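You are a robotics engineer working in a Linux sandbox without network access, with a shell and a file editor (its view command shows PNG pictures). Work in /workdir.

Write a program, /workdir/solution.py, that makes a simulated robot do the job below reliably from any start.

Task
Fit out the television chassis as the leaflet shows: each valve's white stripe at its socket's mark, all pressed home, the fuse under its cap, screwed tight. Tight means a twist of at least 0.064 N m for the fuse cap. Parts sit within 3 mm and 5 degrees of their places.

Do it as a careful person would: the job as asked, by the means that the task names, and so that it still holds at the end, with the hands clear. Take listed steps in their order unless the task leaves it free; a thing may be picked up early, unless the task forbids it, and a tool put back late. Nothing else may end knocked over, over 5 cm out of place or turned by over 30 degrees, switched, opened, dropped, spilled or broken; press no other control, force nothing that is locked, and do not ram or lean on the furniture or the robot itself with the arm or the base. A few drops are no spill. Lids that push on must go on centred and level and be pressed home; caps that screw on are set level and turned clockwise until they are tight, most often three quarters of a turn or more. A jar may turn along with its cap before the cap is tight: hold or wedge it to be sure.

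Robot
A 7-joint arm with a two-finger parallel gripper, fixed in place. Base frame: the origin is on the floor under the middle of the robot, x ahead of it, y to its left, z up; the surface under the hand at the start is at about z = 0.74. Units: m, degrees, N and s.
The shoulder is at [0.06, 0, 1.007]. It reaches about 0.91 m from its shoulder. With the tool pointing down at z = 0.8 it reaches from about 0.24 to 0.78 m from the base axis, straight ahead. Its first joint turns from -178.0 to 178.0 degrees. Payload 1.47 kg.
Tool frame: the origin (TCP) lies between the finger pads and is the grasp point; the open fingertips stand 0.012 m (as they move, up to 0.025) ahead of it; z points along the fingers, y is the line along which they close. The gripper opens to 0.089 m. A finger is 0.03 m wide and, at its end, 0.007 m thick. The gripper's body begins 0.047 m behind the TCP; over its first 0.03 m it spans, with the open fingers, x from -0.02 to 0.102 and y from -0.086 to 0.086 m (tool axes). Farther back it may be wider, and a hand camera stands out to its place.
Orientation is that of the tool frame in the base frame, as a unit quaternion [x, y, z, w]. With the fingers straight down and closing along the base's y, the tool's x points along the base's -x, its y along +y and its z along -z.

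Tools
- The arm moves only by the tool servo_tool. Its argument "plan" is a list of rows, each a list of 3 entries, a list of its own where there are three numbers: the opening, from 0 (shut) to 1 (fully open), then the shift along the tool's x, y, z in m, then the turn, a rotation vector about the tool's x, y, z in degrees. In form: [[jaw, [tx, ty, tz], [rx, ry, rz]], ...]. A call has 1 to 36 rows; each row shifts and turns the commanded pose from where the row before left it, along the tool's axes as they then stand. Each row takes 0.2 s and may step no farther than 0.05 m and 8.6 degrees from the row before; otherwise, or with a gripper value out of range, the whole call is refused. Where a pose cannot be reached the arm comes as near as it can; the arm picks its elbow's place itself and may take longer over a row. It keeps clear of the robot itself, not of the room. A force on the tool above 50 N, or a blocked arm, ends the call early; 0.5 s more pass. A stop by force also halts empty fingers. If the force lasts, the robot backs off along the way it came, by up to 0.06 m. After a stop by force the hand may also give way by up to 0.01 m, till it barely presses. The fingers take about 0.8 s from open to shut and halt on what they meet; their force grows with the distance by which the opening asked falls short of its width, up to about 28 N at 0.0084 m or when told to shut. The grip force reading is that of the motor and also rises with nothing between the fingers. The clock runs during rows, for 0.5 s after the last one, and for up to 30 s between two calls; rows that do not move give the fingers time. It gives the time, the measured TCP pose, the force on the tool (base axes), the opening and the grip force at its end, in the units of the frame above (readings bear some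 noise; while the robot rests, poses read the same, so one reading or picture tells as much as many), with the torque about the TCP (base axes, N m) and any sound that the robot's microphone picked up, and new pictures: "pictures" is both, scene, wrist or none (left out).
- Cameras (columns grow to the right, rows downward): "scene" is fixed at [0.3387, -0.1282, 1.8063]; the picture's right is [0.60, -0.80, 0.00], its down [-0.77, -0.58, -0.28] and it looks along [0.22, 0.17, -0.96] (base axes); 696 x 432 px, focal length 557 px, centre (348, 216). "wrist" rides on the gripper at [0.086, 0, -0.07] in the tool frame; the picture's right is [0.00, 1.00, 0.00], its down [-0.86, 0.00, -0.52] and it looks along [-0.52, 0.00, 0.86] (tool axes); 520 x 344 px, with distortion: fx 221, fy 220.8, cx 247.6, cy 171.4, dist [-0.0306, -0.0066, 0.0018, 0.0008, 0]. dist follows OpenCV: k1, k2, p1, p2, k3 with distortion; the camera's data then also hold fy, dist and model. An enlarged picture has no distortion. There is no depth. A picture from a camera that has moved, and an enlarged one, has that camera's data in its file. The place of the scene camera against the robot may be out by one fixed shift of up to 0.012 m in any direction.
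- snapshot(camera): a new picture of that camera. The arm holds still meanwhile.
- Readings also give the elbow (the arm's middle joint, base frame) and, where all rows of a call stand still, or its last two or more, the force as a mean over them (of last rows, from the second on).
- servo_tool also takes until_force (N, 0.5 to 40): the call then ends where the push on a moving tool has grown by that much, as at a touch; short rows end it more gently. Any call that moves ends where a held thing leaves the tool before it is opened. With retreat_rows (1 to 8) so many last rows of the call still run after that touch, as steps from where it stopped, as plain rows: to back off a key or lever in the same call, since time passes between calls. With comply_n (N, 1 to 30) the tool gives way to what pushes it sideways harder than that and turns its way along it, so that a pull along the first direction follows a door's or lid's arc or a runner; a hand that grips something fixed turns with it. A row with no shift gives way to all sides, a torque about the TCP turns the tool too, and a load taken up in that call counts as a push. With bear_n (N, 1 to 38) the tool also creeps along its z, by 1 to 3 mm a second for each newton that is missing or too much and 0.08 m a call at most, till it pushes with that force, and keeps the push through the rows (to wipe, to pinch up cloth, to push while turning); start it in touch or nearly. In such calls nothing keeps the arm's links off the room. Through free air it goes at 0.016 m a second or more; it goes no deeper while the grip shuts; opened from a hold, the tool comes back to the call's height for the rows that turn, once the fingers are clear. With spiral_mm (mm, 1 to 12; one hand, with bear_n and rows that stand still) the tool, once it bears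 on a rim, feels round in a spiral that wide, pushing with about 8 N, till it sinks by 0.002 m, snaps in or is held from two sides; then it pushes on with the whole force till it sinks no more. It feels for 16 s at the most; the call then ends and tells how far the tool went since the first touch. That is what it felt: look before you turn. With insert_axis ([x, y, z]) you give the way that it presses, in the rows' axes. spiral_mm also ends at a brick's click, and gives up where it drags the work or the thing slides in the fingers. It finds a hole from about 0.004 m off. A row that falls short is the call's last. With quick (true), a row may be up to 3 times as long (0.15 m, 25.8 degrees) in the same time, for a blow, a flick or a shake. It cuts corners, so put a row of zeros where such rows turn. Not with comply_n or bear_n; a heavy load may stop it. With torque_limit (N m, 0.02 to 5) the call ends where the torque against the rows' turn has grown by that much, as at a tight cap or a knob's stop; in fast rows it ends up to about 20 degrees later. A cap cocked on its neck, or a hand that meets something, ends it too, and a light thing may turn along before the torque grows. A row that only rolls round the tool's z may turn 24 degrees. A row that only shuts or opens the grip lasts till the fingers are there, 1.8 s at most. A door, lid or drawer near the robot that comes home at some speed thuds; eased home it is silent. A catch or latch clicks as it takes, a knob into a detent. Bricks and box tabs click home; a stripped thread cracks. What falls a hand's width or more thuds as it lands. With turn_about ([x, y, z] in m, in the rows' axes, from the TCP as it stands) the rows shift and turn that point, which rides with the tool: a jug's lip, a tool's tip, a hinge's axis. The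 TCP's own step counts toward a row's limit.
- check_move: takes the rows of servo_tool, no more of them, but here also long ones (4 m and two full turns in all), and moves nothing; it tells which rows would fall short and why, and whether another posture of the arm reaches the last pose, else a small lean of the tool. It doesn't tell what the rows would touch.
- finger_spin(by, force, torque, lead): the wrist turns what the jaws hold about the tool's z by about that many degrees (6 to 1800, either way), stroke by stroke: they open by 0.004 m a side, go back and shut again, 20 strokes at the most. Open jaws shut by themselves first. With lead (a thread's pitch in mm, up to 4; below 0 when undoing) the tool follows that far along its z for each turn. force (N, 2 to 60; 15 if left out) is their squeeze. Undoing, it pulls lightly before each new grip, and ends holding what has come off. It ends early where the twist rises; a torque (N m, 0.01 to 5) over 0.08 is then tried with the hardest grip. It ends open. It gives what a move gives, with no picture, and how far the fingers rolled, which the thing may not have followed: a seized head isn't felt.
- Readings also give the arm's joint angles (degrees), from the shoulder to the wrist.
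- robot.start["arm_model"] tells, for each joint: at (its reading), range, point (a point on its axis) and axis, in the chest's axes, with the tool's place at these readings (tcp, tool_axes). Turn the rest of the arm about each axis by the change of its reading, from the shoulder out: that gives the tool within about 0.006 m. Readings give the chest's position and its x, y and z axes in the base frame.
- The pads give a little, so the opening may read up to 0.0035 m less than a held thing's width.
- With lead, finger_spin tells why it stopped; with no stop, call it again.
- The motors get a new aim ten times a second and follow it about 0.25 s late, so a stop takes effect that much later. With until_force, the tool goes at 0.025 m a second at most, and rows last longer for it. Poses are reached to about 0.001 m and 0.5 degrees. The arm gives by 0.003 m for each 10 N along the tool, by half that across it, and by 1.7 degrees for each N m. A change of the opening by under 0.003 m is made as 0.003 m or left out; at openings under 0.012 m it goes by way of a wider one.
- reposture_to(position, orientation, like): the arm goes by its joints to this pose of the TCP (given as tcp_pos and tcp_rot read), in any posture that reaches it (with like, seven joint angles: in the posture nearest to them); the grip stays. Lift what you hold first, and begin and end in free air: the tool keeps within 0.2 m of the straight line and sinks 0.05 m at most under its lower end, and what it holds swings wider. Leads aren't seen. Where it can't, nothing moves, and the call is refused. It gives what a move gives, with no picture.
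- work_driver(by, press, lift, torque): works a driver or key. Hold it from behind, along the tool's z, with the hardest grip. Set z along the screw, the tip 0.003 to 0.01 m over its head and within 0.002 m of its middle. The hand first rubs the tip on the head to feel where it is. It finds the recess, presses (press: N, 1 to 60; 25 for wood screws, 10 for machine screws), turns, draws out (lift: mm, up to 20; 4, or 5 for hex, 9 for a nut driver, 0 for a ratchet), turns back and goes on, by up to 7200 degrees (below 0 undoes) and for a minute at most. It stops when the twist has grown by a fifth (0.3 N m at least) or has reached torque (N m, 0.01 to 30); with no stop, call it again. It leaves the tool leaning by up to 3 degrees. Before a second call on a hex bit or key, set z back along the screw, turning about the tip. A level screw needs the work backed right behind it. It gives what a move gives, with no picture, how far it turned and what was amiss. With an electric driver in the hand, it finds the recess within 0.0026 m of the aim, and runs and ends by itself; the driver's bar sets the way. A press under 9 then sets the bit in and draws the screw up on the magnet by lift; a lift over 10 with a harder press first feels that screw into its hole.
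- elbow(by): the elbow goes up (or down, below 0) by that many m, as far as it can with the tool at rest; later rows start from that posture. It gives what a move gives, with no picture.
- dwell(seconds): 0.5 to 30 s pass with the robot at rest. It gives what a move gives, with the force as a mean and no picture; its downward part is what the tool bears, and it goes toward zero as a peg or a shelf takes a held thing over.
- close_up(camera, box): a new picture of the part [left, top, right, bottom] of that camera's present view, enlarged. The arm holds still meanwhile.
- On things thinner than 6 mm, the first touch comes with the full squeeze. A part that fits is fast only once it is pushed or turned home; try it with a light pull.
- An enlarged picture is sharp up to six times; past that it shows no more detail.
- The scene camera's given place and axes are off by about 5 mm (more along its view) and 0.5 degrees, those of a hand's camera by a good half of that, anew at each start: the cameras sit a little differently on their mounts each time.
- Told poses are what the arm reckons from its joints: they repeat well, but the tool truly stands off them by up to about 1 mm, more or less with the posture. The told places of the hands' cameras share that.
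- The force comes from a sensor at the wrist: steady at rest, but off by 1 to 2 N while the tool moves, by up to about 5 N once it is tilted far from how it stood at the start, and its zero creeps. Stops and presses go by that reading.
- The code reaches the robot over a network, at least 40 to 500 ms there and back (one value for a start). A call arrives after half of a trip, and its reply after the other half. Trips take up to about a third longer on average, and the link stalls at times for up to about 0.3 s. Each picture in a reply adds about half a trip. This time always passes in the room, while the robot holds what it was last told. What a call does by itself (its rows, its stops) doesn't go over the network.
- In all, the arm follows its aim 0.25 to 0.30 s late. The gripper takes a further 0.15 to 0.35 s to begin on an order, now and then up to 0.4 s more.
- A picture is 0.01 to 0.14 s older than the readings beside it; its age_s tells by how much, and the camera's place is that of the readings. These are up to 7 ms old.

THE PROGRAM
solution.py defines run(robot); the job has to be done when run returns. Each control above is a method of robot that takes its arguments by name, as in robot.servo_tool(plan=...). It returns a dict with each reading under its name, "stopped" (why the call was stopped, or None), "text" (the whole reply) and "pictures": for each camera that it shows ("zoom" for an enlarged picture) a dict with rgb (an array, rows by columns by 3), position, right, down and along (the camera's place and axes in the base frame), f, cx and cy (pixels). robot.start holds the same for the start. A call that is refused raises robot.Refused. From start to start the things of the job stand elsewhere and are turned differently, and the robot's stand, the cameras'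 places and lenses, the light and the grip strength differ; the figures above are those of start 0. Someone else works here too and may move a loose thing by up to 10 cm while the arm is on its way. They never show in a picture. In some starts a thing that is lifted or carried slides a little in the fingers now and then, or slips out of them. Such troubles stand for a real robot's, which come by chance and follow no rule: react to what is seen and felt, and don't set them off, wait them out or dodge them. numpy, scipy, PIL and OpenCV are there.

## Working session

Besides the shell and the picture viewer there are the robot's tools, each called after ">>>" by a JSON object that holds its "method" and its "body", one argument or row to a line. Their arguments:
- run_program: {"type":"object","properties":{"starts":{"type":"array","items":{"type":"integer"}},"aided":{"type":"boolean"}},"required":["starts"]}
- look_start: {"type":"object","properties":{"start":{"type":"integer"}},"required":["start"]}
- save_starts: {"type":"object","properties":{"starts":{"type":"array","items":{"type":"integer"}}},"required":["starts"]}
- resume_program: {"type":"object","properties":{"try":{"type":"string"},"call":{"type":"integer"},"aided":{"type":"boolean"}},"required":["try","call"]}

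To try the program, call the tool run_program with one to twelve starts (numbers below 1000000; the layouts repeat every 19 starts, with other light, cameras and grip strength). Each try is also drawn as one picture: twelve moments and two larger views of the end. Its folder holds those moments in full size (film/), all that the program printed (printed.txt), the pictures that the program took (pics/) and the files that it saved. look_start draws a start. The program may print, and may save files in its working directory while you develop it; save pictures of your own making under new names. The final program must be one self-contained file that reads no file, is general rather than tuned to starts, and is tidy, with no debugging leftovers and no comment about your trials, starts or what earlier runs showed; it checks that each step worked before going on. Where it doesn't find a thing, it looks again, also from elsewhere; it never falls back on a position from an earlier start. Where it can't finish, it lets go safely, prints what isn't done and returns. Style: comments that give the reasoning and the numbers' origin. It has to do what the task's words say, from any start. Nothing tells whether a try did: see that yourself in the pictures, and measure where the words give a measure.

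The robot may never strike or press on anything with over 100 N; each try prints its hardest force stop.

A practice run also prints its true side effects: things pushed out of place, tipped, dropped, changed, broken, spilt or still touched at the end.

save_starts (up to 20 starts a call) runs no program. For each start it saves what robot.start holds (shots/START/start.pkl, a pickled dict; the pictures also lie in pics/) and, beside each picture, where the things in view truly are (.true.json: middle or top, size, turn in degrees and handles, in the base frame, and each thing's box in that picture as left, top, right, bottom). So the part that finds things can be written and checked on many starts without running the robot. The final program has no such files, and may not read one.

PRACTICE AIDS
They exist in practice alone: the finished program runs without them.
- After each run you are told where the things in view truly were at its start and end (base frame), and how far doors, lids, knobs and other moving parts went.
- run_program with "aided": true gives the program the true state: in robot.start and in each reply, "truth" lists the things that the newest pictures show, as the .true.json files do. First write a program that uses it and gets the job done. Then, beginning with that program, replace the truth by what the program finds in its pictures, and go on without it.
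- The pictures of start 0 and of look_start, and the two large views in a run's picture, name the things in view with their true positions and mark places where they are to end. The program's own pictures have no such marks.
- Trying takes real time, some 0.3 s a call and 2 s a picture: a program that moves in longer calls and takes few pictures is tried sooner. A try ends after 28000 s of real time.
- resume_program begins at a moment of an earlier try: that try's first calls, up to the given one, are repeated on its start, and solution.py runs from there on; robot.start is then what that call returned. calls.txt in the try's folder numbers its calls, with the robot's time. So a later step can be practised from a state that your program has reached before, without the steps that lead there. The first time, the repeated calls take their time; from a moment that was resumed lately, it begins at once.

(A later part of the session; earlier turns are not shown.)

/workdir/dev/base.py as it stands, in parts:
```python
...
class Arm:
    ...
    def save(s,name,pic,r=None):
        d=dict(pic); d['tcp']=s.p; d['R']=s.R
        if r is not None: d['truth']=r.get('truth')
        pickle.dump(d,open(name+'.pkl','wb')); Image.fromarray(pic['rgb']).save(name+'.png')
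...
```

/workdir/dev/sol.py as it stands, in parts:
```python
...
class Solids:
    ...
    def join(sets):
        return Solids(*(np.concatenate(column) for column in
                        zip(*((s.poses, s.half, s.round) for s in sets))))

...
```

View /tmp/verify.png

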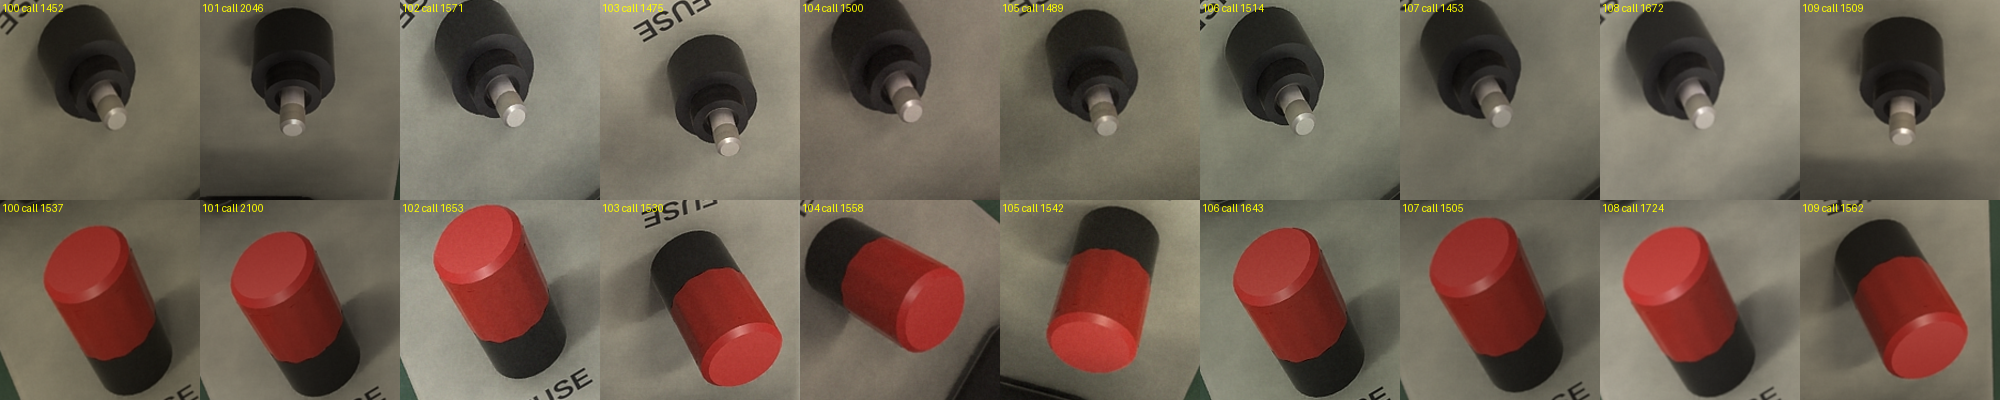

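```bash
cd /workdir && cat > dev/rec.py <<'EOF'
# recoveries in an untraced run: dwells that do not follow a hop, or that last a full second
import sys, glob, numpy as np
for r in sorted(sum((glob.glob('/workdir/runs/%s_start*' % a) for a in sys.argv[1:]), [])):
    L = [l.split() for l in open(r + '/calls.txt')]
    t = np.array([float(l[1]) for l in L]); name = [l[3] for l in L]
    d = [(k, t[k] - t[k - 1]) for k in range(1, len(L)) if name[k] == 'dwell']
    med = np.median([x for _, x in d])
    odd = [(k + 1, name[k - 1], round(x - med, 1), name[k + 1] if k + 1 < len(L) else '') for k, x in d if name[k - 1] != 'reposture_to']
    print(r.split('/')[-1], len(L), 'median dwell %.1f' % med, odd, set(' '.join(l[4:]) for l in L))
EOF
python3 dev/rec.py 028 029 030; for r in runs/028*; do echo $r; grep TROUBLE $r/log.txt | cut -c1-120; done
```

```text
028_start29 1633 median dwell 1.2 [(1566, 'close_up', np.float64(0.8), 'reposture_to')] {''}
028_start3 1761 median dwell 1.1 [] {''}
028_start30 1688 median dwell 1.3 [] {''}
028_start48 1598 median dwell 1.5 [] {''}
028_start53 1538 median dwell 1.6 [(1232, 'servo_tool', np.float64(0.4), 'reposture_to')] {''}
029_start100 1593 median dwell 1.5 [] {''}
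029_start101 2157 median dwell 1.2 [(1537, 'servo_tool', np.float64(0.3), 'servo_tool'), (1788, 'servo_tool', np.float64(0.3), 'servo_tool')] {''}
029_start102 1710 median dwell 1.4 [(463, 'servo_tool', np.float64(0.4), 'servo_tool'), (481, 'servo_tool', np.float64(0.5), 'servo_tool')] {''}
029_start103 1588 median dwell 1.2 [(749, 'servo_tool', np.float64(0.4), 'servo_tool')] {''}
029_start104 1612 median dwell 1.3 [] {''}
030_start105 1595 median dwell 1.4 [] {''}
030_start106 1722 median dwell 1.5 [(592, 'close_up', np.float64(0.5), 'servo_tool'), (629, 'close_up', np.float64(0.8), 'reposture_to')] {''}
030_start107 1570 median dwell 1.3 [(479, 'close_up', np.float64(0.6), 'reposture_to')] {''}
030_start108 1784 median dwell 1.2 [(880, 'close_up', np.float64(0.7), 'reposture_to')] {''}
030_start109 1625 median dwell 1.2 [] {''}
runs/028_start29
1374 2222 1566  331 TROUBLE s191 the knob has gone 
runs/028_start3
1265 2214 1608  348 TROUBLE s205 the knob has left the fingers 
runs/028_start30
runs/028_start48
runs/028_start53
1159 2153 1231  271 TROUBLE s153 the voltage selector has left the fingers 
```

>>> {"method": "run_program", "body": {
  "starts": [110,111,112,113,114]
}}

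```text
start 110: the program ran to its end; ended at 2571 s after 1631 calls; force stops 0; side effects: none; picture: runs/031_start110/film.png
truly, at the start (base frame, m): cartridge fuse middle [0.687, -0.36, 0.764], turned -90.0 degrees; short valve middle [0.496, 0.21, 0.783], turned -90.0 degrees; short valve middle [0.605, 0.397, 0.754], turned -132.0 degrees; short valve middle [0.624, 0.21, 0.783], turned -30.0 degrees; short valve middle [0.431, 0.247, 0.754], turned 173.0 degrees; tall valve middle [0.56, 0.21, 0.794], turned -140.0 degrees; tall valve middle [0.624, 0.28, 0.794], turned -90.0 degrees; fat valve middle [0.688, 0.28, 0.799], turned -90.0 degrees; screening can middle [0.562, -0.237, 0.784], turned -90.0 degrees; screening can middle [0.614, -0.419, 0.759], turned -98.0 degrees; screening can middle [0.712, -0.171, 0.767], turned 15.0 degrees; screening can middle [0.668, -0.236, 0.767], turned 111.0 degrees; valve top cap middle [0.722, -0.325, 0.756], turned 116.0 degrees; round knob middle [0.451, -0.226, 0.755], turned 86.0 degrees; round knob middle [0.636, -0.306, 0.757], turned -96.0 degrees; voltage selector middle [0.543, -0.358, 0.755], turned -53.0 degrees
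truly, at the end (base frame, m): short valve middle [0.564, -0.167, 0.818], turned -90.0 degrees; short valve middle [0.564, 0.035, 0.819], turned -90.0 degrees; short valve middle [0.564, -0.101, 0.818], turned -90.0 degrees; short valve middle [0.564, -0.033, 0.819], turned -90.0 degrees; tall valve middle [0.632, -0.167, 0.83], turned -90.0 degrees; tall valve middle [0.632, -0.101, 0.83], turned -90.0 degrees; fat valve middle [0.632, -0.015, 0.834], turned -90.0 degrees; screening can middle [0.564, -0.167, 0.821], turned -4.0 degrees; screening can middle [0.564, 0.035, 0.821], turned -30.0 degrees; screening can middle [0.564, -0.101, 0.821], turned -148.0 degrees; screening can middle [0.564, -0.033, 0.821], turned -35.0 degrees; valve top cap middle [0.632, -0.015, 0.882], turned 111.0 degrees; round knob middle [0.5, -0.16, 0.798], turned -45.0 degrees; round knob middle [0.5, -0.085, 0.798], turned -38.0 degrees; voltage selector middle [0.5, 0.035, 0.8], turned -90.0 degrees; fuse cap middle [0.511, 0.11, 0.811], turned 148.0 degrees

start 111: the program ran to its end; ended at 2125 s after 1544 calls; force stops 0; side effects: none; picture: runs/031_start111/film.png
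truly, at the start (base frame, m): short valve middle [0.358, 0.247, 0.754], turned 7.0 degrees; short valve middle [0.56, 0.33, 0.783], turned -90.0 degrees; short valve middle [0.624, 0.26, 0.783], turned -30.0 degrees; short valve middle [0.541, 0.387, 0.762], turned -66.0 degrees; tall valve middle [0.56, 0.26, 0.794], turned -140.0 degrees; tall valve middle [0.628, 0.408, 0.76], turned 151.0 degrees; fat valve middle [0.688, 0.33, 0.799], turned -90.0 degrees; screening can middle [0.519, -0.182, 0.767], turned 163.0 degrees; screening can middle [0.448, -0.332, 0.765], turned -180.0 degrees; screening can middle [0.632, -0.187, 0.784], turned -90.0 degrees; screening can middle [0.7, -0.055, 0.767], turned 112.0 degrees; valve top cap middle [0.708, -0.243, 0.756], turned -163.0 degrees; round knob middle [0.45, -0.197, 0.755], turned -147.0 degrees; round knob middle [0.62, -0.261, 0.757], turned -69.0 degrees; voltage selector middle [0.59, -0.327, 0.755], turned -144.0 degrees; fuse cap middle [0.521, -0.332, 0.759], turned 113.0 degrees
truly, at the end (base frame, m): short valve middle [0.564, 0.017, 0.819], turned -90.0 degrees; short valve middle [0.564, -0.117, 0.819], turned -90.0 degrees; short valve middle [0.564, -0.051, 0.818], turned -90.0 degrees; short valve middle [0.564, 0.085, 0.819], turned -89.0 degrees; tall valve middle [0.632, -0.117, 0.83], turned -90.0 degrees; tall valve middle [0.632, -0.051, 0.83], turned -90.0 degrees; fat valve middle [0.632, 0.035, 0.834], turned -90.0 degrees; screening can middle [0.564, 0.085, 0.821], turned 2.0 degrees; screening can middle [0.564, 0.017, 0.821], turned 33.0 degrees; screening can middle [0.564, -0.051, 0.821], turned -58.0 degrees; screening can middle [0.564, -0.117, 0.821], turned 38.0 degrees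; valve top cap middle [0.632, 0.035, 0.882], turned -141.0 degrees; round knob middle [0.5, -0.11, 0.798], turned 21.0 degrees; round knob middle [0.5, -0.035, 0.798], turned 3.0 degrees; voltage selector middle [0.5, 0.085, 0.8], turned 90.0 degrees; fuse cap middle [0.512, 0.16, 0.811], turned 160.0 degrees

start 112: the program ran to its end; ended at 2313 s after 1563 calls; force stops 0; side effects: none; picture: runs/031_start112/film.png
truly, at the start (base frame, m): short valve middle [0.496, 0.31, 0.783], turned -90.0 degrees; short valve middle [0.56, 0.38, 0.783], turned -90.0 degrees; short valve middle [0.624, 0.31, 0.783], turned -30.0 degrees; short valve middle [0.554, 0.556, 0.754], turned 76.0 degrees; tall valve middle [0.56, 0.31, 0.794], turned -140.0 degrees; tall valve middle [0.624, 0.38, 0.794], turned -90.0 degrees; fat valve middle [0.688, 0.38, 0.799], turned -90.0 degrees; screening can middle [0.567, -0.292, 0.767], turned -90.0 degrees; screening can middle [0.608, -0.195, 0.767], turned 128.0 degrees; screening can middle [0.632, -0.137, 0.784], turned -90.0 degrees; screening can middle [0.697, -0.137, 0.784], turned -90.0 degrees; valve top cap middle [0.662, -0.192, 0.756], turned -30.0 degrees; round knob middle [0.484, -0.148, 0.757], turned 177.0 degrees; round knob middle [0.509, -0.226, 0.757], turned -170.0 degrees; voltage selector middle [0.628, -0.304, 0.751], turned 98.0 degrees; fuse cap middle [0.43, -0.286, 0.751], turned -95.0 degrees
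truly, at the end (base frame, m): short valve middle [0.564, -0.067, 0.819], turned -90.0 degrees; short valve middle [0.564, -0.001, 0.819], turned -90.0 degrees; short valve middle [0.564, 0.067, 0.819], turned -90.0 degrees; short valve middle [0.564, 0.135, 0.819], turned -90.0 degrees; tall valve middle [0.632, -0.067, 0.83], turned -90.0 degrees; tall valve middle [0.632, -0.001, 0.83], turned -90.0 degrees; fat valve middle [0.632, 0.085, 0.834], turned -90.0 degrees; screening can middle [0.564, 0.135, 0.821], turned 52.0 degrees; screening can middle [0.564, 0.067, 0.821], turned 54.0 degrees; screening can middle [0.564, -0.067, 0.821], turned -134.0 degrees; screening can middle [0.564, -0.001, 0.821], turned -71.0 degrees; valve top cap middle [0.632, 0.085, 0.882], turned 65.0 degrees; round knob middle [0.5, -0.06, 0.798], turned -171.0 degrees; round knob middle [0.5, 0.015, 0.798], turned -148.0 degrees; voltage selector middle [0.5, 0.135, 0.8], turned 90.0 degrees; fuse cap middle [0.511, 0.21, 0.811], turned 3.0 degrees

start 113: the program ran to its end; ended at 2530 s after 1821 calls; force stops 0; side effects: none; picture: runs/031_start113/film.png
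truly, at the start (base frame, m): short valve middle [0.546, 0.31, 0.783], turned -90.0 degrees; short valve middle [0.61, 0.38, 0.783], turned -90.0 degrees; short valve middle [0.674, 0.31, 0.783], turned -30.0 degrees; short valve middle [0.565, 0.52, 0.754], turned -103.0 degrees; tall valve middle [0.61, 0.31, 0.794], turned -140.0 degrees; tall valve middle [0.624, 0.494, 0.755], turned -63.0 degrees; fat valve middle [0.71, 0.434, 0.767], turned -73.0 degrees; screening can middle [0.612, -0.137, 0.784], turned -90.0 degrees; screening can middle [0.614, -0.279, 0.767], turned -105.0 degrees; screening can middle [0.682, -0.137, 0.784], turned -90.0 degrees; screening can middle [0.757, -0.011, 0.767], turned -56.0 degrees; valve top cap middle [0.74, -0.219, 0.756], turned 132.0 degrees; round knob middle [0.536, -0.305, 0.749], turned -46.0 degrees; round knob middle [0.554, -0.145, 0.757], turned 160.0 degrees; voltage selector middle [0.611, -0.222, 0.755], turned -98.0 degrees; fuse cap middle [0.542, -0.258, 0.759], turned 90.0 degrees
truly, at the end (base frame, m): short valve middle [0.614, -0.067, 0.819], turned -90.0 degrees; short valve middle [0.614, -0.001, 0.819], turned -90.0 degrees; short valve middle [0.614, 0.067, 0.819], turned -90.0 degrees; short valve middle [0.614, 0.135, 0.818], turned -89.0 degrees; tall valve middle [0.682, -0.067, 0.83], turned -90.0 degrees; tall valve middle [0.682, -0.001, 0.83], turned -90.0 degrees; fat valve middle [0.682, 0.085, 0.834], turned -90.0 degrees; screening can middle [0.614, -0.067, 0.821], turned -37.0 degrees; screening can middle [0.614, 0.067, 0.821], turned -38.0 degrees; screening can middle [0.614, -0.001, 0.821], turned -48.0 degrees; screening can middle [0.614, 0.135, 0.821], turned 89.0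 degrees; valve top cap middle [0.682, 0.085, 0.882], turned -128.0 degrees; round knob middle [0.55, 0.015, 0.798], turned 60.0 degrees; round knob middle [0.55, -0.06, 0.798], turned -179.0 degrees; voltage selector middle [0.55, 0.135, 0.8], turned 90.0 degrees; fuse cap middle [0.561, 0.21, 0.811], turned 139.0 degrees

start 114: the program ran to its end; ended at 2396 s after 1598 calls; force stops 0; side effects: none; picture: runs/031_start114/film.png
truly, at the start (base frame, m): cartridge fuse middle [0.687, -0.26, 0.764], turned -90.0 degrees; short valve middle [0.496, 0.31, 0.783], turned -90.0 degrees; short valve middle [0.574, 0.433, 0.762], turned -145.0 degrees; short valve middle [0.624, 0.31, 0.783], turned -30.0 degrees; short valve middle [0.393, 0.407, 0.754], turned -1.0 degrees; tall valve middle [0.575, 0.258, 0.789], turned -75.0 degrees; tall valve middle [0.624, 0.38, 0.794], turned -90.0 degrees; fat valve middle [0.668, 0.47, 0.761], turned -174.0 degrees; screening can middle [0.535, -0.203, 0.767], turned 125.0 degrees; screening can middle [0.639, -0.215, 0.767], turned 175.0 degrees; screening can middle [0.707, -0.056, 0.767], turned 168.0 degrees; screening can middle [0.706, 0.113, 0.767], turned 164.0 degrees; valve top cap middle [0.742, -0.185, 0.749], turned 81.0 degrees; round knob middle [0.594, -0.153, 0.757], turned 156.0 degrees; round knob middle [0.538, -0.286, 0.757], turned -55.0 degrees; voltage selector middle [0.725, -0.304, 0.751], turned 88.0 degrees
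truly, at the end (base frame, m): short valve middle [0.564, -0.067, 0.818], turned -89.0 degrees; short valve middle [0.564, 0.135, 0.819], turned -89.0 degrees; short valve middle [0.564, -0.001, 0.819], turned -91.0 degrees; short valve middle [0.564, 0.067, 0.819], turned -90.0 degrees; tall valve middle [0.632, -0.067, 0.83], turned -90.0 degrees; tall valve middle [0.632, -0.001, 0.83], turned -90.0 degrees; fat valve middle [0.632, 0.085, 0.834], turned -90.0 degrees; screening can middle [0.564, 0.067, 0.821], turned 41.0 degrees; screening can middle [0.564, 0.135, 0.821], turned -12.0 degrees; screening can middle [0.564, -0.001, 0.821], turned 84.0 degrees; screening can middle [0.564, -0.067, 0.821], turned 64.0 degrees; valve top cap middle [0.632, 0.085, 0.882], turned 43.0 degrees; round knob middle [0.5, -0.06, 0.798], turned 147.0 degrees; round knob middle [0.5, 0.015, 0.798], turned -19.0 degrees; voltage selector middle [0.5, 0.135, 0.8], turned 90.0 degrees; fuse cap middle [0.511, 0.21, 0.811], turned 136.0 degrees
```

>>> {"method": "run_program", "body": {
  "starts": [115,116,117,118,119]
}}

```text
start 115: the program ran to its end; ended at 2251 s after 1586 calls; force stops 0; side effects: none; picture: runs/032_start115/film.png
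truly, at the start (base frame, m): short valve middle [0.496, 0.31, 0.783], turned -90.0 degrees; short valve middle [0.56, 0.38, 0.783], turned -90.0 degrees; short valve middle [0.624, 0.31, 0.783], turned -30.0 degrees; short valve middle [0.496, 0.38, 0.783], turned -90.0 degrees; tall valve middle [0.56, 0.31, 0.794], turned -140.0 degrees; tall valve middle [0.594, 0.436, 0.792], turned -20.0 degrees; fat valve middle [0.665, 0.462, 0.759], turned 89.0 degrees; screening can middle [0.512, -0.32, 0.763], turned -142.0 degrees; screening can middle [0.597, -0.195, 0.767], turned 167.0 degrees; screening can middle [0.632, -0.137, 0.784], turned -90.0 degrees; screening can middle [0.697, -0.137, 0.784], turned -90.0 degrees; valve top cap middle [0.705, -0.181, 0.756], turned -139.0 degrees; round knob middle [0.634, -0.308, 0.749], turned -85.0 degrees; round knob middle [0.514, -0.135, 0.757], turned 95.0 degrees; voltage selector middle [0.451, -0.121, 0.753], turned -152.0 degrees; fuse cap middle [0.47, -0.321, 0.751], turned -5.0 degrees
truly, at the end (base frame, m): short valve middle [0.564, -0.067, 0.818], turned -90.0 degrees; short valve middle [0.564, 0.067, 0.819], turned -90.0 degrees; short valve middle [0.564, 0.135, 0.819], turned -89.0 degrees; short valve middle [0.564, -0.001, 0.819], turned -90.0 degrees; tall valve middle [0.632, -0.067, 0.83], turned -90.0 degrees; tall valve middle [0.632, -0.001, 0.83], turned -90.0 degrees; fat valve middle [0.632, 0.085, 0.834], turned -90.0 degrees; screening can middle [0.564, 0.135, 0.821], turned 153.0 degrees; screening can middle [0.564, 0.067, 0.821], turned 6.0 degrees; screening can middle [0.564, -0.067, 0.821], turned -128.0 degrees; screening can middle [0.564, -0.001, 0.821], turned -60.0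 degrees; valve top cap middle [0.632, 0.085, 0.882], turned -57.0 degrees; round knob middle [0.5, 0.015, 0.798], turned 3.0 degrees; round knob middle [0.5, -0.06, 0.798], turned 60.0 degrees; voltage selector middle [0.5, 0.135, 0.8], turned 90.0 degrees; fuse cap middle [0.511, 0.21, 0.811], turned 70.0 degrees

start 116: the program ran to its end; ended at 2705 s after 1988 calls; force stops 0; side effects: none; picture: runs/032_start116/film.png
truly, at the start (base frame, m): short valve middle [0.496, 0.21, 0.783], turned -90.0 degrees; short valve middle [0.574, 0.332, 0.762], turned 83.0 degrees; short valve middle [0.624, 0.21, 0.783], turned -30.0 degrees; short valve middle [0.473, 0.407, 0.754], turned -52.0 degrees; tall valve middle [0.56, 0.21, 0.794], turned -140.0 degrees; tall valve middle [0.626, 0.328, 0.792], turned 87.0 degrees; fat valve middle [0.757, 0.229, 0.758], turned -9.0 degrees; screening can middle [0.482, -0.231, 0.767], turned 162.0 degrees; screening can middle [0.604, -0.316, 0.767], turned 69.0 degrees; screening can middle [0.632, -0.237, 0.784], turned -90.0 degrees; screening can middle [0.705, -0.17, 0.767], turned 140.0 degrees; valve top cap middle [0.709, -0.307, 0.756], turned 2.0 degrees; round knob middle [0.683, -0.405, 0.753], turned 4.0 degrees; round knob middle [0.462, -0.35, 0.757], turned -81.0 degrees; voltage selector middle [0.566, -0.382, 0.755], turned 165.0 degrees; fuse cap middle [0.51, -0.354, 0.759], turned 55.0 degrees
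truly, at the end (base frame, m): short valve middle [0.563, -0.165, 0.819], turned -89.0 degrees; short valve middle [0.563, 0.037, 0.819], turned -90.0 degrees; short valve middle [0.563, -0.099, 0.819], turned -89.0 degrees; short valve middle [0.563, -0.031, 0.819], turned -90.0 degrees; tall valve middle [0.631, -0.165, 0.83], turned -90.0 degrees; tall valve middle [0.631, -0.099, 0.83], turned -91.0 degrees; fat valve middle [0.631, -0.013, 0.834], turned -89.0 degrees; screening can middle [0.563, -0.031, 0.821], turned -62.0 degrees; screening can middle [0.563, 0.037, 0.821], turned 54.0 degrees; screening can middle [0.563, -0.099, 0.821], turned -8.0 degrees; screening can middle [0.563, -0.165, 0.821], turned -9.0 degrees; valve top cap middle [0.631, -0.013, 0.882], turned 23.0 degrees; round knob middle [0.499, -0.083, 0.798], turned 21.0 degrees; round knob middle [0.499, -0.158, 0.798], turned -57.0 degrees; voltage selector middle [0.499, 0.037, 0.8], turned -90.0 degrees; fuse cap middle [0.51, 0.112, 0.811], turned 111.0 degrees

start 117: the program ran to its end; ended at 2779 s after 1783 calls; force stops 0; side effects: none; picture: runs/032_start117/film.png
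truly, at the start (base frame, m): short valve middle [0.496, 0.31, 0.783], turned -90.0 degrees; short valve middle [0.529, 0.434, 0.762], turned 74.0 degrees; short valve middle [0.624, 0.31, 0.783], turned -30.0 degrees; short valve middle [0.475, 0.464, 0.758], turned 80.0 degrees; tall valve middle [0.56, 0.31, 0.794], turned -140.0 degrees; tall valve middle [0.626, 0.459, 0.759], turned 11.0 degrees; fat valve middle [0.748, 0.405, 0.758], turned -2.0 degrees; screening can middle [0.545, -0.203, 0.767], turned -178.0 degrees; screening can middle [0.579, -0.306, 0.764], turned -90.0 degrees; screening can middle [0.707, 0.021, 0.767], turned -39.0 degrees; screening can middle [0.676, -0.134, 0.767], turned -105.0 degrees; valve top cap middle [0.763, -0.194, 0.748], turned -23.0 degrees; round knob middle [0.614, -0.214, 0.757], turned -113.0 degrees; round knob middle [0.666, -0.305, 0.749], turned 144.0 degrees; voltage selector middle [0.726, -0.278, 0.755], turned -84.0 degrees; fuse cap middle [0.522, -0.279, 0.759], turned -139.0 degrees
truly, at the end (base frame, m): short valve middle [0.564, -0.067, 0.819], turned -90.0 degrees; short valve middle [0.564, 0.135, 0.819], turned -90.0 degrees; short valve middle [0.564, -0.001, 0.819], turned -90.0 degrees; short valve middle [0.564, 0.067, 0.819], turned -89.0 degrees; tall valve middle [0.632, -0.067, 0.83], turned -90.0 degrees; tall valve middle [0.632, -0.001, 0.83], turned -91.0 degrees; fat valve middle [0.632, 0.085, 0.834], turned -89.0 degrees; screening can middle [0.564, -0.001, 0.821], turned 36.0 degrees; screening can middle [0.564, 0.135, 0.821], turned -36.0 degrees; screening can middle [0.564, -0.067, 0.821], turned 44.0 degrees; screening can middle [0.564, 0.067, 0.821], turned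 -16.0 degrees; valve top cap middle [0.633, 0.085, 0.882], turned -2.0 degrees; round knob middle [0.5, -0.06, 0.798], turned -41.0 degrees; round knob middle [0.5, 0.015, 0.798], turned -114.0 degrees; voltage selector middle [0.5, 0.135, 0.8], turned 90.0 degrees; fuse cap middle [0.511, 0.21, 0.811], turned -72.0 degrees

start 118: the program ran to its end; ended at 3240 s after 1679 calls; force stops 0; side effects: none; picture: runs/032_start118/film.png
truly, at the start (base frame, m): short valve middle [0.496, 0.31, 0.783], turned -90.0 degrees; short valve middle [0.529, 0.459, 0.758], turned 51.0 degrees; short valve middle [0.624, 0.31, 0.783], turned -30.0 degrees; short valve middle [0.496, 0.38, 0.783], turned -90.0 degrees; tall valve middle [0.56, 0.31, 0.794], turned -140.0 degrees; tall valve middle [0.624, 0.38, 0.794], turned -90.0 degrees; fat valve middle [0.65, 0.46, 0.761], turned 61.0 degrees; screening can middle [0.555, -0.284, 0.767], turned -85.0 degrees; screening can middle [0.631, -0.203, 0.767], turned 156.0 degrees; screening can middle [0.715, -0.051, 0.767], turned 14.0 degrees; screening can middle [0.705, 0.105, 0.767], turned 101.0 degrees; valve top cap middle [0.692, -0.197, 0.756], turned -90.0 degrees; round knob middle [0.738, -0.211, 0.754], turned 1.0 degrees; round knob middle [0.478, -0.161, 0.757], turned 29.0 degrees; voltage selector middle [0.696, -0.304, 0.751], turned 77.0 degrees; fuse cap middle [0.494, -0.281, 0.759], turned -137.0 degrees
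truly, at the end (base frame, m): short valve middle [0.564, -0.067, 0.818], turned -90.0 degrees; short valve middle [0.564, 0.135, 0.819], turned -90.0 degrees; short valve middle [0.564, 0.067, 0.819], turned -90.0 degrees; short valve middle [0.564, -0.001, 0.819], turned -90.0 degrees; tall valve middle [0.632, -0.067, 0.83], turned -90.0 degrees; tall valve middle [0.632, -0.001, 0.83], turned -90.0 degrees; fat valve middle [0.632, 0.085, 0.834], turned -89.0 degrees; screening can middle [0.564, 0.067, 0.821], turned 28.0 degrees; screening can middle [0.564, 0.135, 0.821], turned 4.0 degrees; screening can middle [0.564, -0.001, 0.821], turned 45.0 degrees; screening can middle [0.564, -0.067, 0.821], turned 35.0 degrees; valve top cap middle [0.632, 0.085, 0.882], turned -86.0 degrees; round knob middle [0.5, 0.015, 0.798], turned 58.0 degrees; round knob middle [0.5, -0.06, 0.798], turned 32.0 degrees; voltage selector middle [0.5, 0.135, 0.8], turned 90.0 degrees; fuse cap middle [0.511, 0.21, 0.811], turned -73.0 degrees

start 119: the program ran to its end; ended at 2178 s after 1633 calls; force stops 0; side effects: none; picture: runs/032_start119/film.png
truly, at the start (base frame, m): short valve middle [0.496, 0.31, 0.783], turned -90.0 degrees; short valve middle [0.544, 0.43, 0.762], turned -109.0 degrees; short valve middle [0.624, 0.31, 0.783], turned -30.0 degrees; short valve middle [0.422, 0.543, 0.754], turned 122.0 degrees; tall valve middle [0.564, 0.375, 0.794], turned 47.0 degrees; tall valve middle [0.634, 0.496, 0.754], turned -109.0 degrees; fat valve middle [0.688, 0.527, 0.758], turned 53.0 degrees; screening can middle [0.562, -0.137, 0.784], turned -90.0 degrees; screening can middle [0.57, -0.284, 0.767], turned -118.0 degrees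; screening can middle [0.712, -0.081, 0.767], turned 126.0 degrees; screening can middle [0.702, 0.057, 0.767], turned 129.0 degrees; valve top cap middle [0.67, -0.227, 0.756], turned 131.0 degrees; round knob middle [0.45, -0.182, 0.755], turned -123.0 degrees; round knob middle [0.537, -0.208, 0.757], turned 0.0 degrees; voltage selector middle [0.739, -0.27, 0.749], turned 70.0 degrees; fuse cap middle [0.485, -0.317, 0.751], turned -4.0 degrees
truly, at the end (base frame, m): short valve middle [0.564, -0.066, 0.819], turned -90.0 degrees; short valve middle [0.564, 0.068, 0.819], turned -89.0 degrees; short valve middle [0.564, 0.0, 0.819], turned -90.0 degrees; short valve middle [0.564, 0.136, 0.819], turned -90.0 degrees; tall valve middle [0.632, -0.066, 0.83], turned -89.0 degrees; tall valve middle [0.632, 0.0, 0.83], turned -90.0 degrees; fat valve middle [0.632, 0.086, 0.834], turned -90.0 degrees; screening can middle [0.564, 0.068, 0.821], turned -10.0 degrees; screening can middle [0.564, 0.136, 0.821], turned 55.0 degrees; screening can middle [0.564, -0.066, 0.821], turned -2.0 degrees; screening can middle [0.564, 0.0, 0.821], turned -59.0 degrees; valve top cap middle [0.632, 0.086, 0.882], turned -146.0 degrees; round knob middle [0.5, 0.016, 0.798], turned 52.0 degrees; round knob middle [0.5, -0.059, 0.798], turned 0.0 degrees; voltage selector middle [0.5, 0.135, 0.8], turned 90.0 degrees; fuse cap middle [0.511, 0.211, 0.811], turned 115.0 degrees
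```

```bash
cd /workdir && python3 dev/verify.py 031 032; python3 dev/rec.py 031 032 | sed 's/np.float64//g'; ls runs/032_start116/pics | sort -n | head -8; ls runs/032_start116/pics | wc -l; grep -c close_up runs/032_start116/calls.txt; grep -n close_up runs/032_start116/calls.txt | head -4
```

```text
110 [1492, 1493, 1494, 1495] ''
111 [1404, 1405, 1406] ''
112 [1424, 1425, 1426] ''
113 [1677, 1678, 1679] ''
114 [1457, 1458, 1459] ''
115 [1443, 1444, 1445] ''
116 [1859, 1860, 1861] ''
117 [1640, 1641, 1642] ''
118 [1512, 1513, 1514] ''
119 [1489, 1490, 1491] ''
031_start110 1630 median dwell 1.3 [(373, 'close_up', (0.7), 'reposture_to'), (991, 'close_up', (0.5), 'reposture_to')] {''}
031_start111 1544 median dwell 1.2 [] {''}
031_start112 1562 median dwell 1.3 [] {''}
031_start113 1818 median dwell 1.2 [(286, 'servo_tool', (0.4), 'reposture_to'), (475, 'close_up', (0.5), 'reposture_to'), (513, 'close_up', (0.7), 'reposture_to')] {''}
031_start114 1596 median dwell 1.3 [] {''}
032_start115 1586 median dwell 1.2 [(395, 'close_up', (0.7), 'reposture_to')] {''}
032_start116 1988 median dwell 1.2 [(658, 'close_up', (0.6), 'reposture_to'), (1144, 'servo_tool', (0.3), 'servo_tool'), (1601, 'servo_tool', (0.4), 'servo_tool'), (1738, 'close_up', (0.4), 'reposture_to')] {''}
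032_start117 1780 median dwell 1.3 [(479, 'close_up', (0.6), 'reposture_to')] {''}
032_start118 1679 median dwell 1.7 [(476, 'close_up', (1.0), 'reposture_to')] {''}
032_start119 1632 median dwell 1.1 [(975, 'close_up', (0.7), 'reposture_to')] {''}
000_scene.json
000_scene.png
000_wrist.json
000_wrist.png
003_zoom.json
003_zoom.png
007_zoom.json
007_zoom.png
758
377
3:3 4.7 s close_up
6:6 8.1 s close_up
9:9 11.1 s close_up
12:12 15.3 s close_up
```

View /tmp/verify.png

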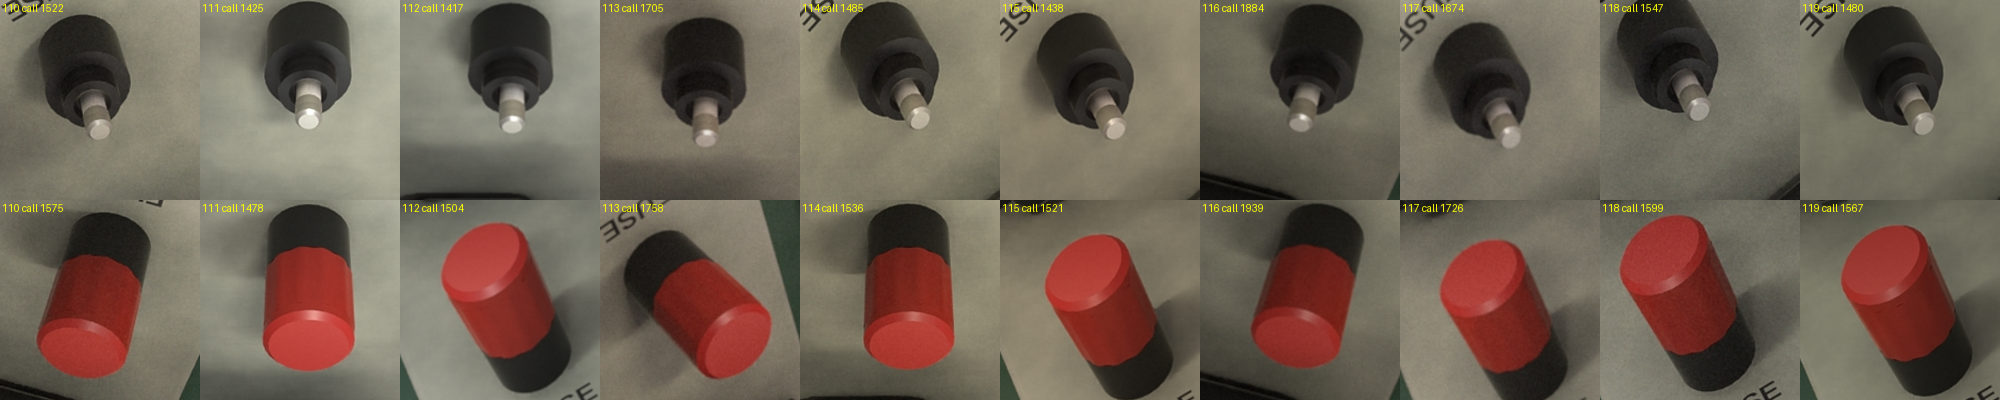

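```bash
cd /workdir && cat > dev/recsheet.py <<'EOF'
import sys, glob, os, numpy as np
from PIL import Image, ImageDraw
ev = []
for r in sorted(sum((glob.glob('/workdir/runs/%s_start*' % a) for a in sys.argv[2:]), [])):
    L = [l.split() for l in open(r + '/calls.txt')]
    t = np.array([float(l[1]) for l in L]); name = [l[3] for l in L]
    pics = sorted(glob.glob(r + '/pics/*_zoom.png'), key=lambda p: int(os.path.basename(p).split('_')[0]))
    d = [(k, t[k] - t[k - 1]) for k in range(1, len(L) - 1) if name[k] == 'dwell']
    med = np.median([x for _, x in d])
    for k, x in d:
        if name[k - 1] != 'reposture_to' or name[k + 1] == 'reposture_to':
            n = name[:k].count('close_up')
            ev.append((r.split('start')[1], k + 1, pics[n - 3:n + 2]))
            print(ev[-1][:2], round(x - med, 1), ' '.join(s[:3] for s in name[k - 7:k]), '|', ' '.join(s[:3] for s in name[k + 1:k + 9]))
W, H = 195, 150
sheet = Image.new('RGB', (10 * W + 20, H * ((len(ev) + 1) // 2)))
for i, (s, k, ps) in enumerate(ev):
    for j, p in enumerate(ps):
        im = Image.open(p); im.thumbnail((W - 2, H - 2)); ImageDraw.Draw(im).text((2, 2), '%s c%d %s' % (s, k, 'before' if j < 3 else 'after'), fill='yellow')
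        sheet.paste(im, (W * j + (5 * W + 20) * (i % 2), H * (i // 2)))
sheet.save(sys.argv[1])
EOF
python3 dev/recsheet.py /tmp/r1.png 029 030; python3 dev/recsheet.py /tmp/r2.png 031 032
```

```text
('101', 1537) 0.3 ser ser ser ser ser ser ser | ser ser rep rep rep rep rep dwe
('101', 1788) 0.3 ser ser ser ser ser ser ser | ser rep rep rep dwe ser ser ser
('102', 463) 0.4 clo ser rep dwe clo ser ser | ser rep dwe ser clo rep dwe clo
('102', 481) 0.5 clo ser rep dwe clo ser ser | ser rep dwe ser clo rep dwe clo
('103', 749) 0.4 ser rep dwe clo ser ser ser | ser rep dwe ser clo rep dwe clo
('106', 592) 0.5 dwe clo ser rep rep dwe clo | ser rep dwe ser clo rep dwe clo
('106', 629) 0.8 rep rep dwe clo rep dwe clo | rep rep rep dwe clo rep rep dwe
('107', 479) 0.6 rep rep dwe clo rep dwe clo | rep dwe clo rep rep rep dwe clo
('108', 880) 0.7 clo rep dwe clo rep dwe clo | rep dwe clo rep rep dwe clo rep
('110', 373) 0.7 clo rep dwe clo rep dwe clo | rep dwe clo rep rep dwe clo rep
('110', 991) 0.5 rep dwe clo ser rep dwe clo | rep dwe ser clo rep dwe clo rep
('113', 286) 0.4 dwe clo ser ser clo ser ser | rep dwe ser clo rep dwe clo rep
('113', 475) 0.5 rep dwe clo rep rep dwe clo | rep dwe clo rep rep rep dwe clo
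('113', 513) 0.7 rep rep dwe clo rep dwe clo | rep rep dwe clo rep rep rep dwe
('115', 395) 0.7 clo rep dwe clo rep dwe clo | rep dwe clo rep rep dwe clo rep
('116', 658) 0.6 clo rep dwe clo rep dwe clo | rep dwe clo rep rep dwe clo rep
('116', 1144) 0.3 rep rep rep dwe clo ser ser | ser rep dwe ser clo rep dwe clo
('116', 1601) 0.4 ser ser ser ser ser ser ser | ser rep rep rep dwe ser ser ser
('116', 1738) 0.4 clo ser ser rep rep dwe clo | rep rep dwe ser ser ser ser ser
('117', 479) 0.6 ser rep rep rep rep dwe clo | rep rep rep rep dwe ser ser ser
('118', 476) 1.0 clo rep dwe clo rep dwe clo | rep dwe clo rep dwe clo rep dwe
('119', 975) 0.7 clo rep dwe clo rep dwe clo | rep rep dwe clo rep dwe clo rep
```

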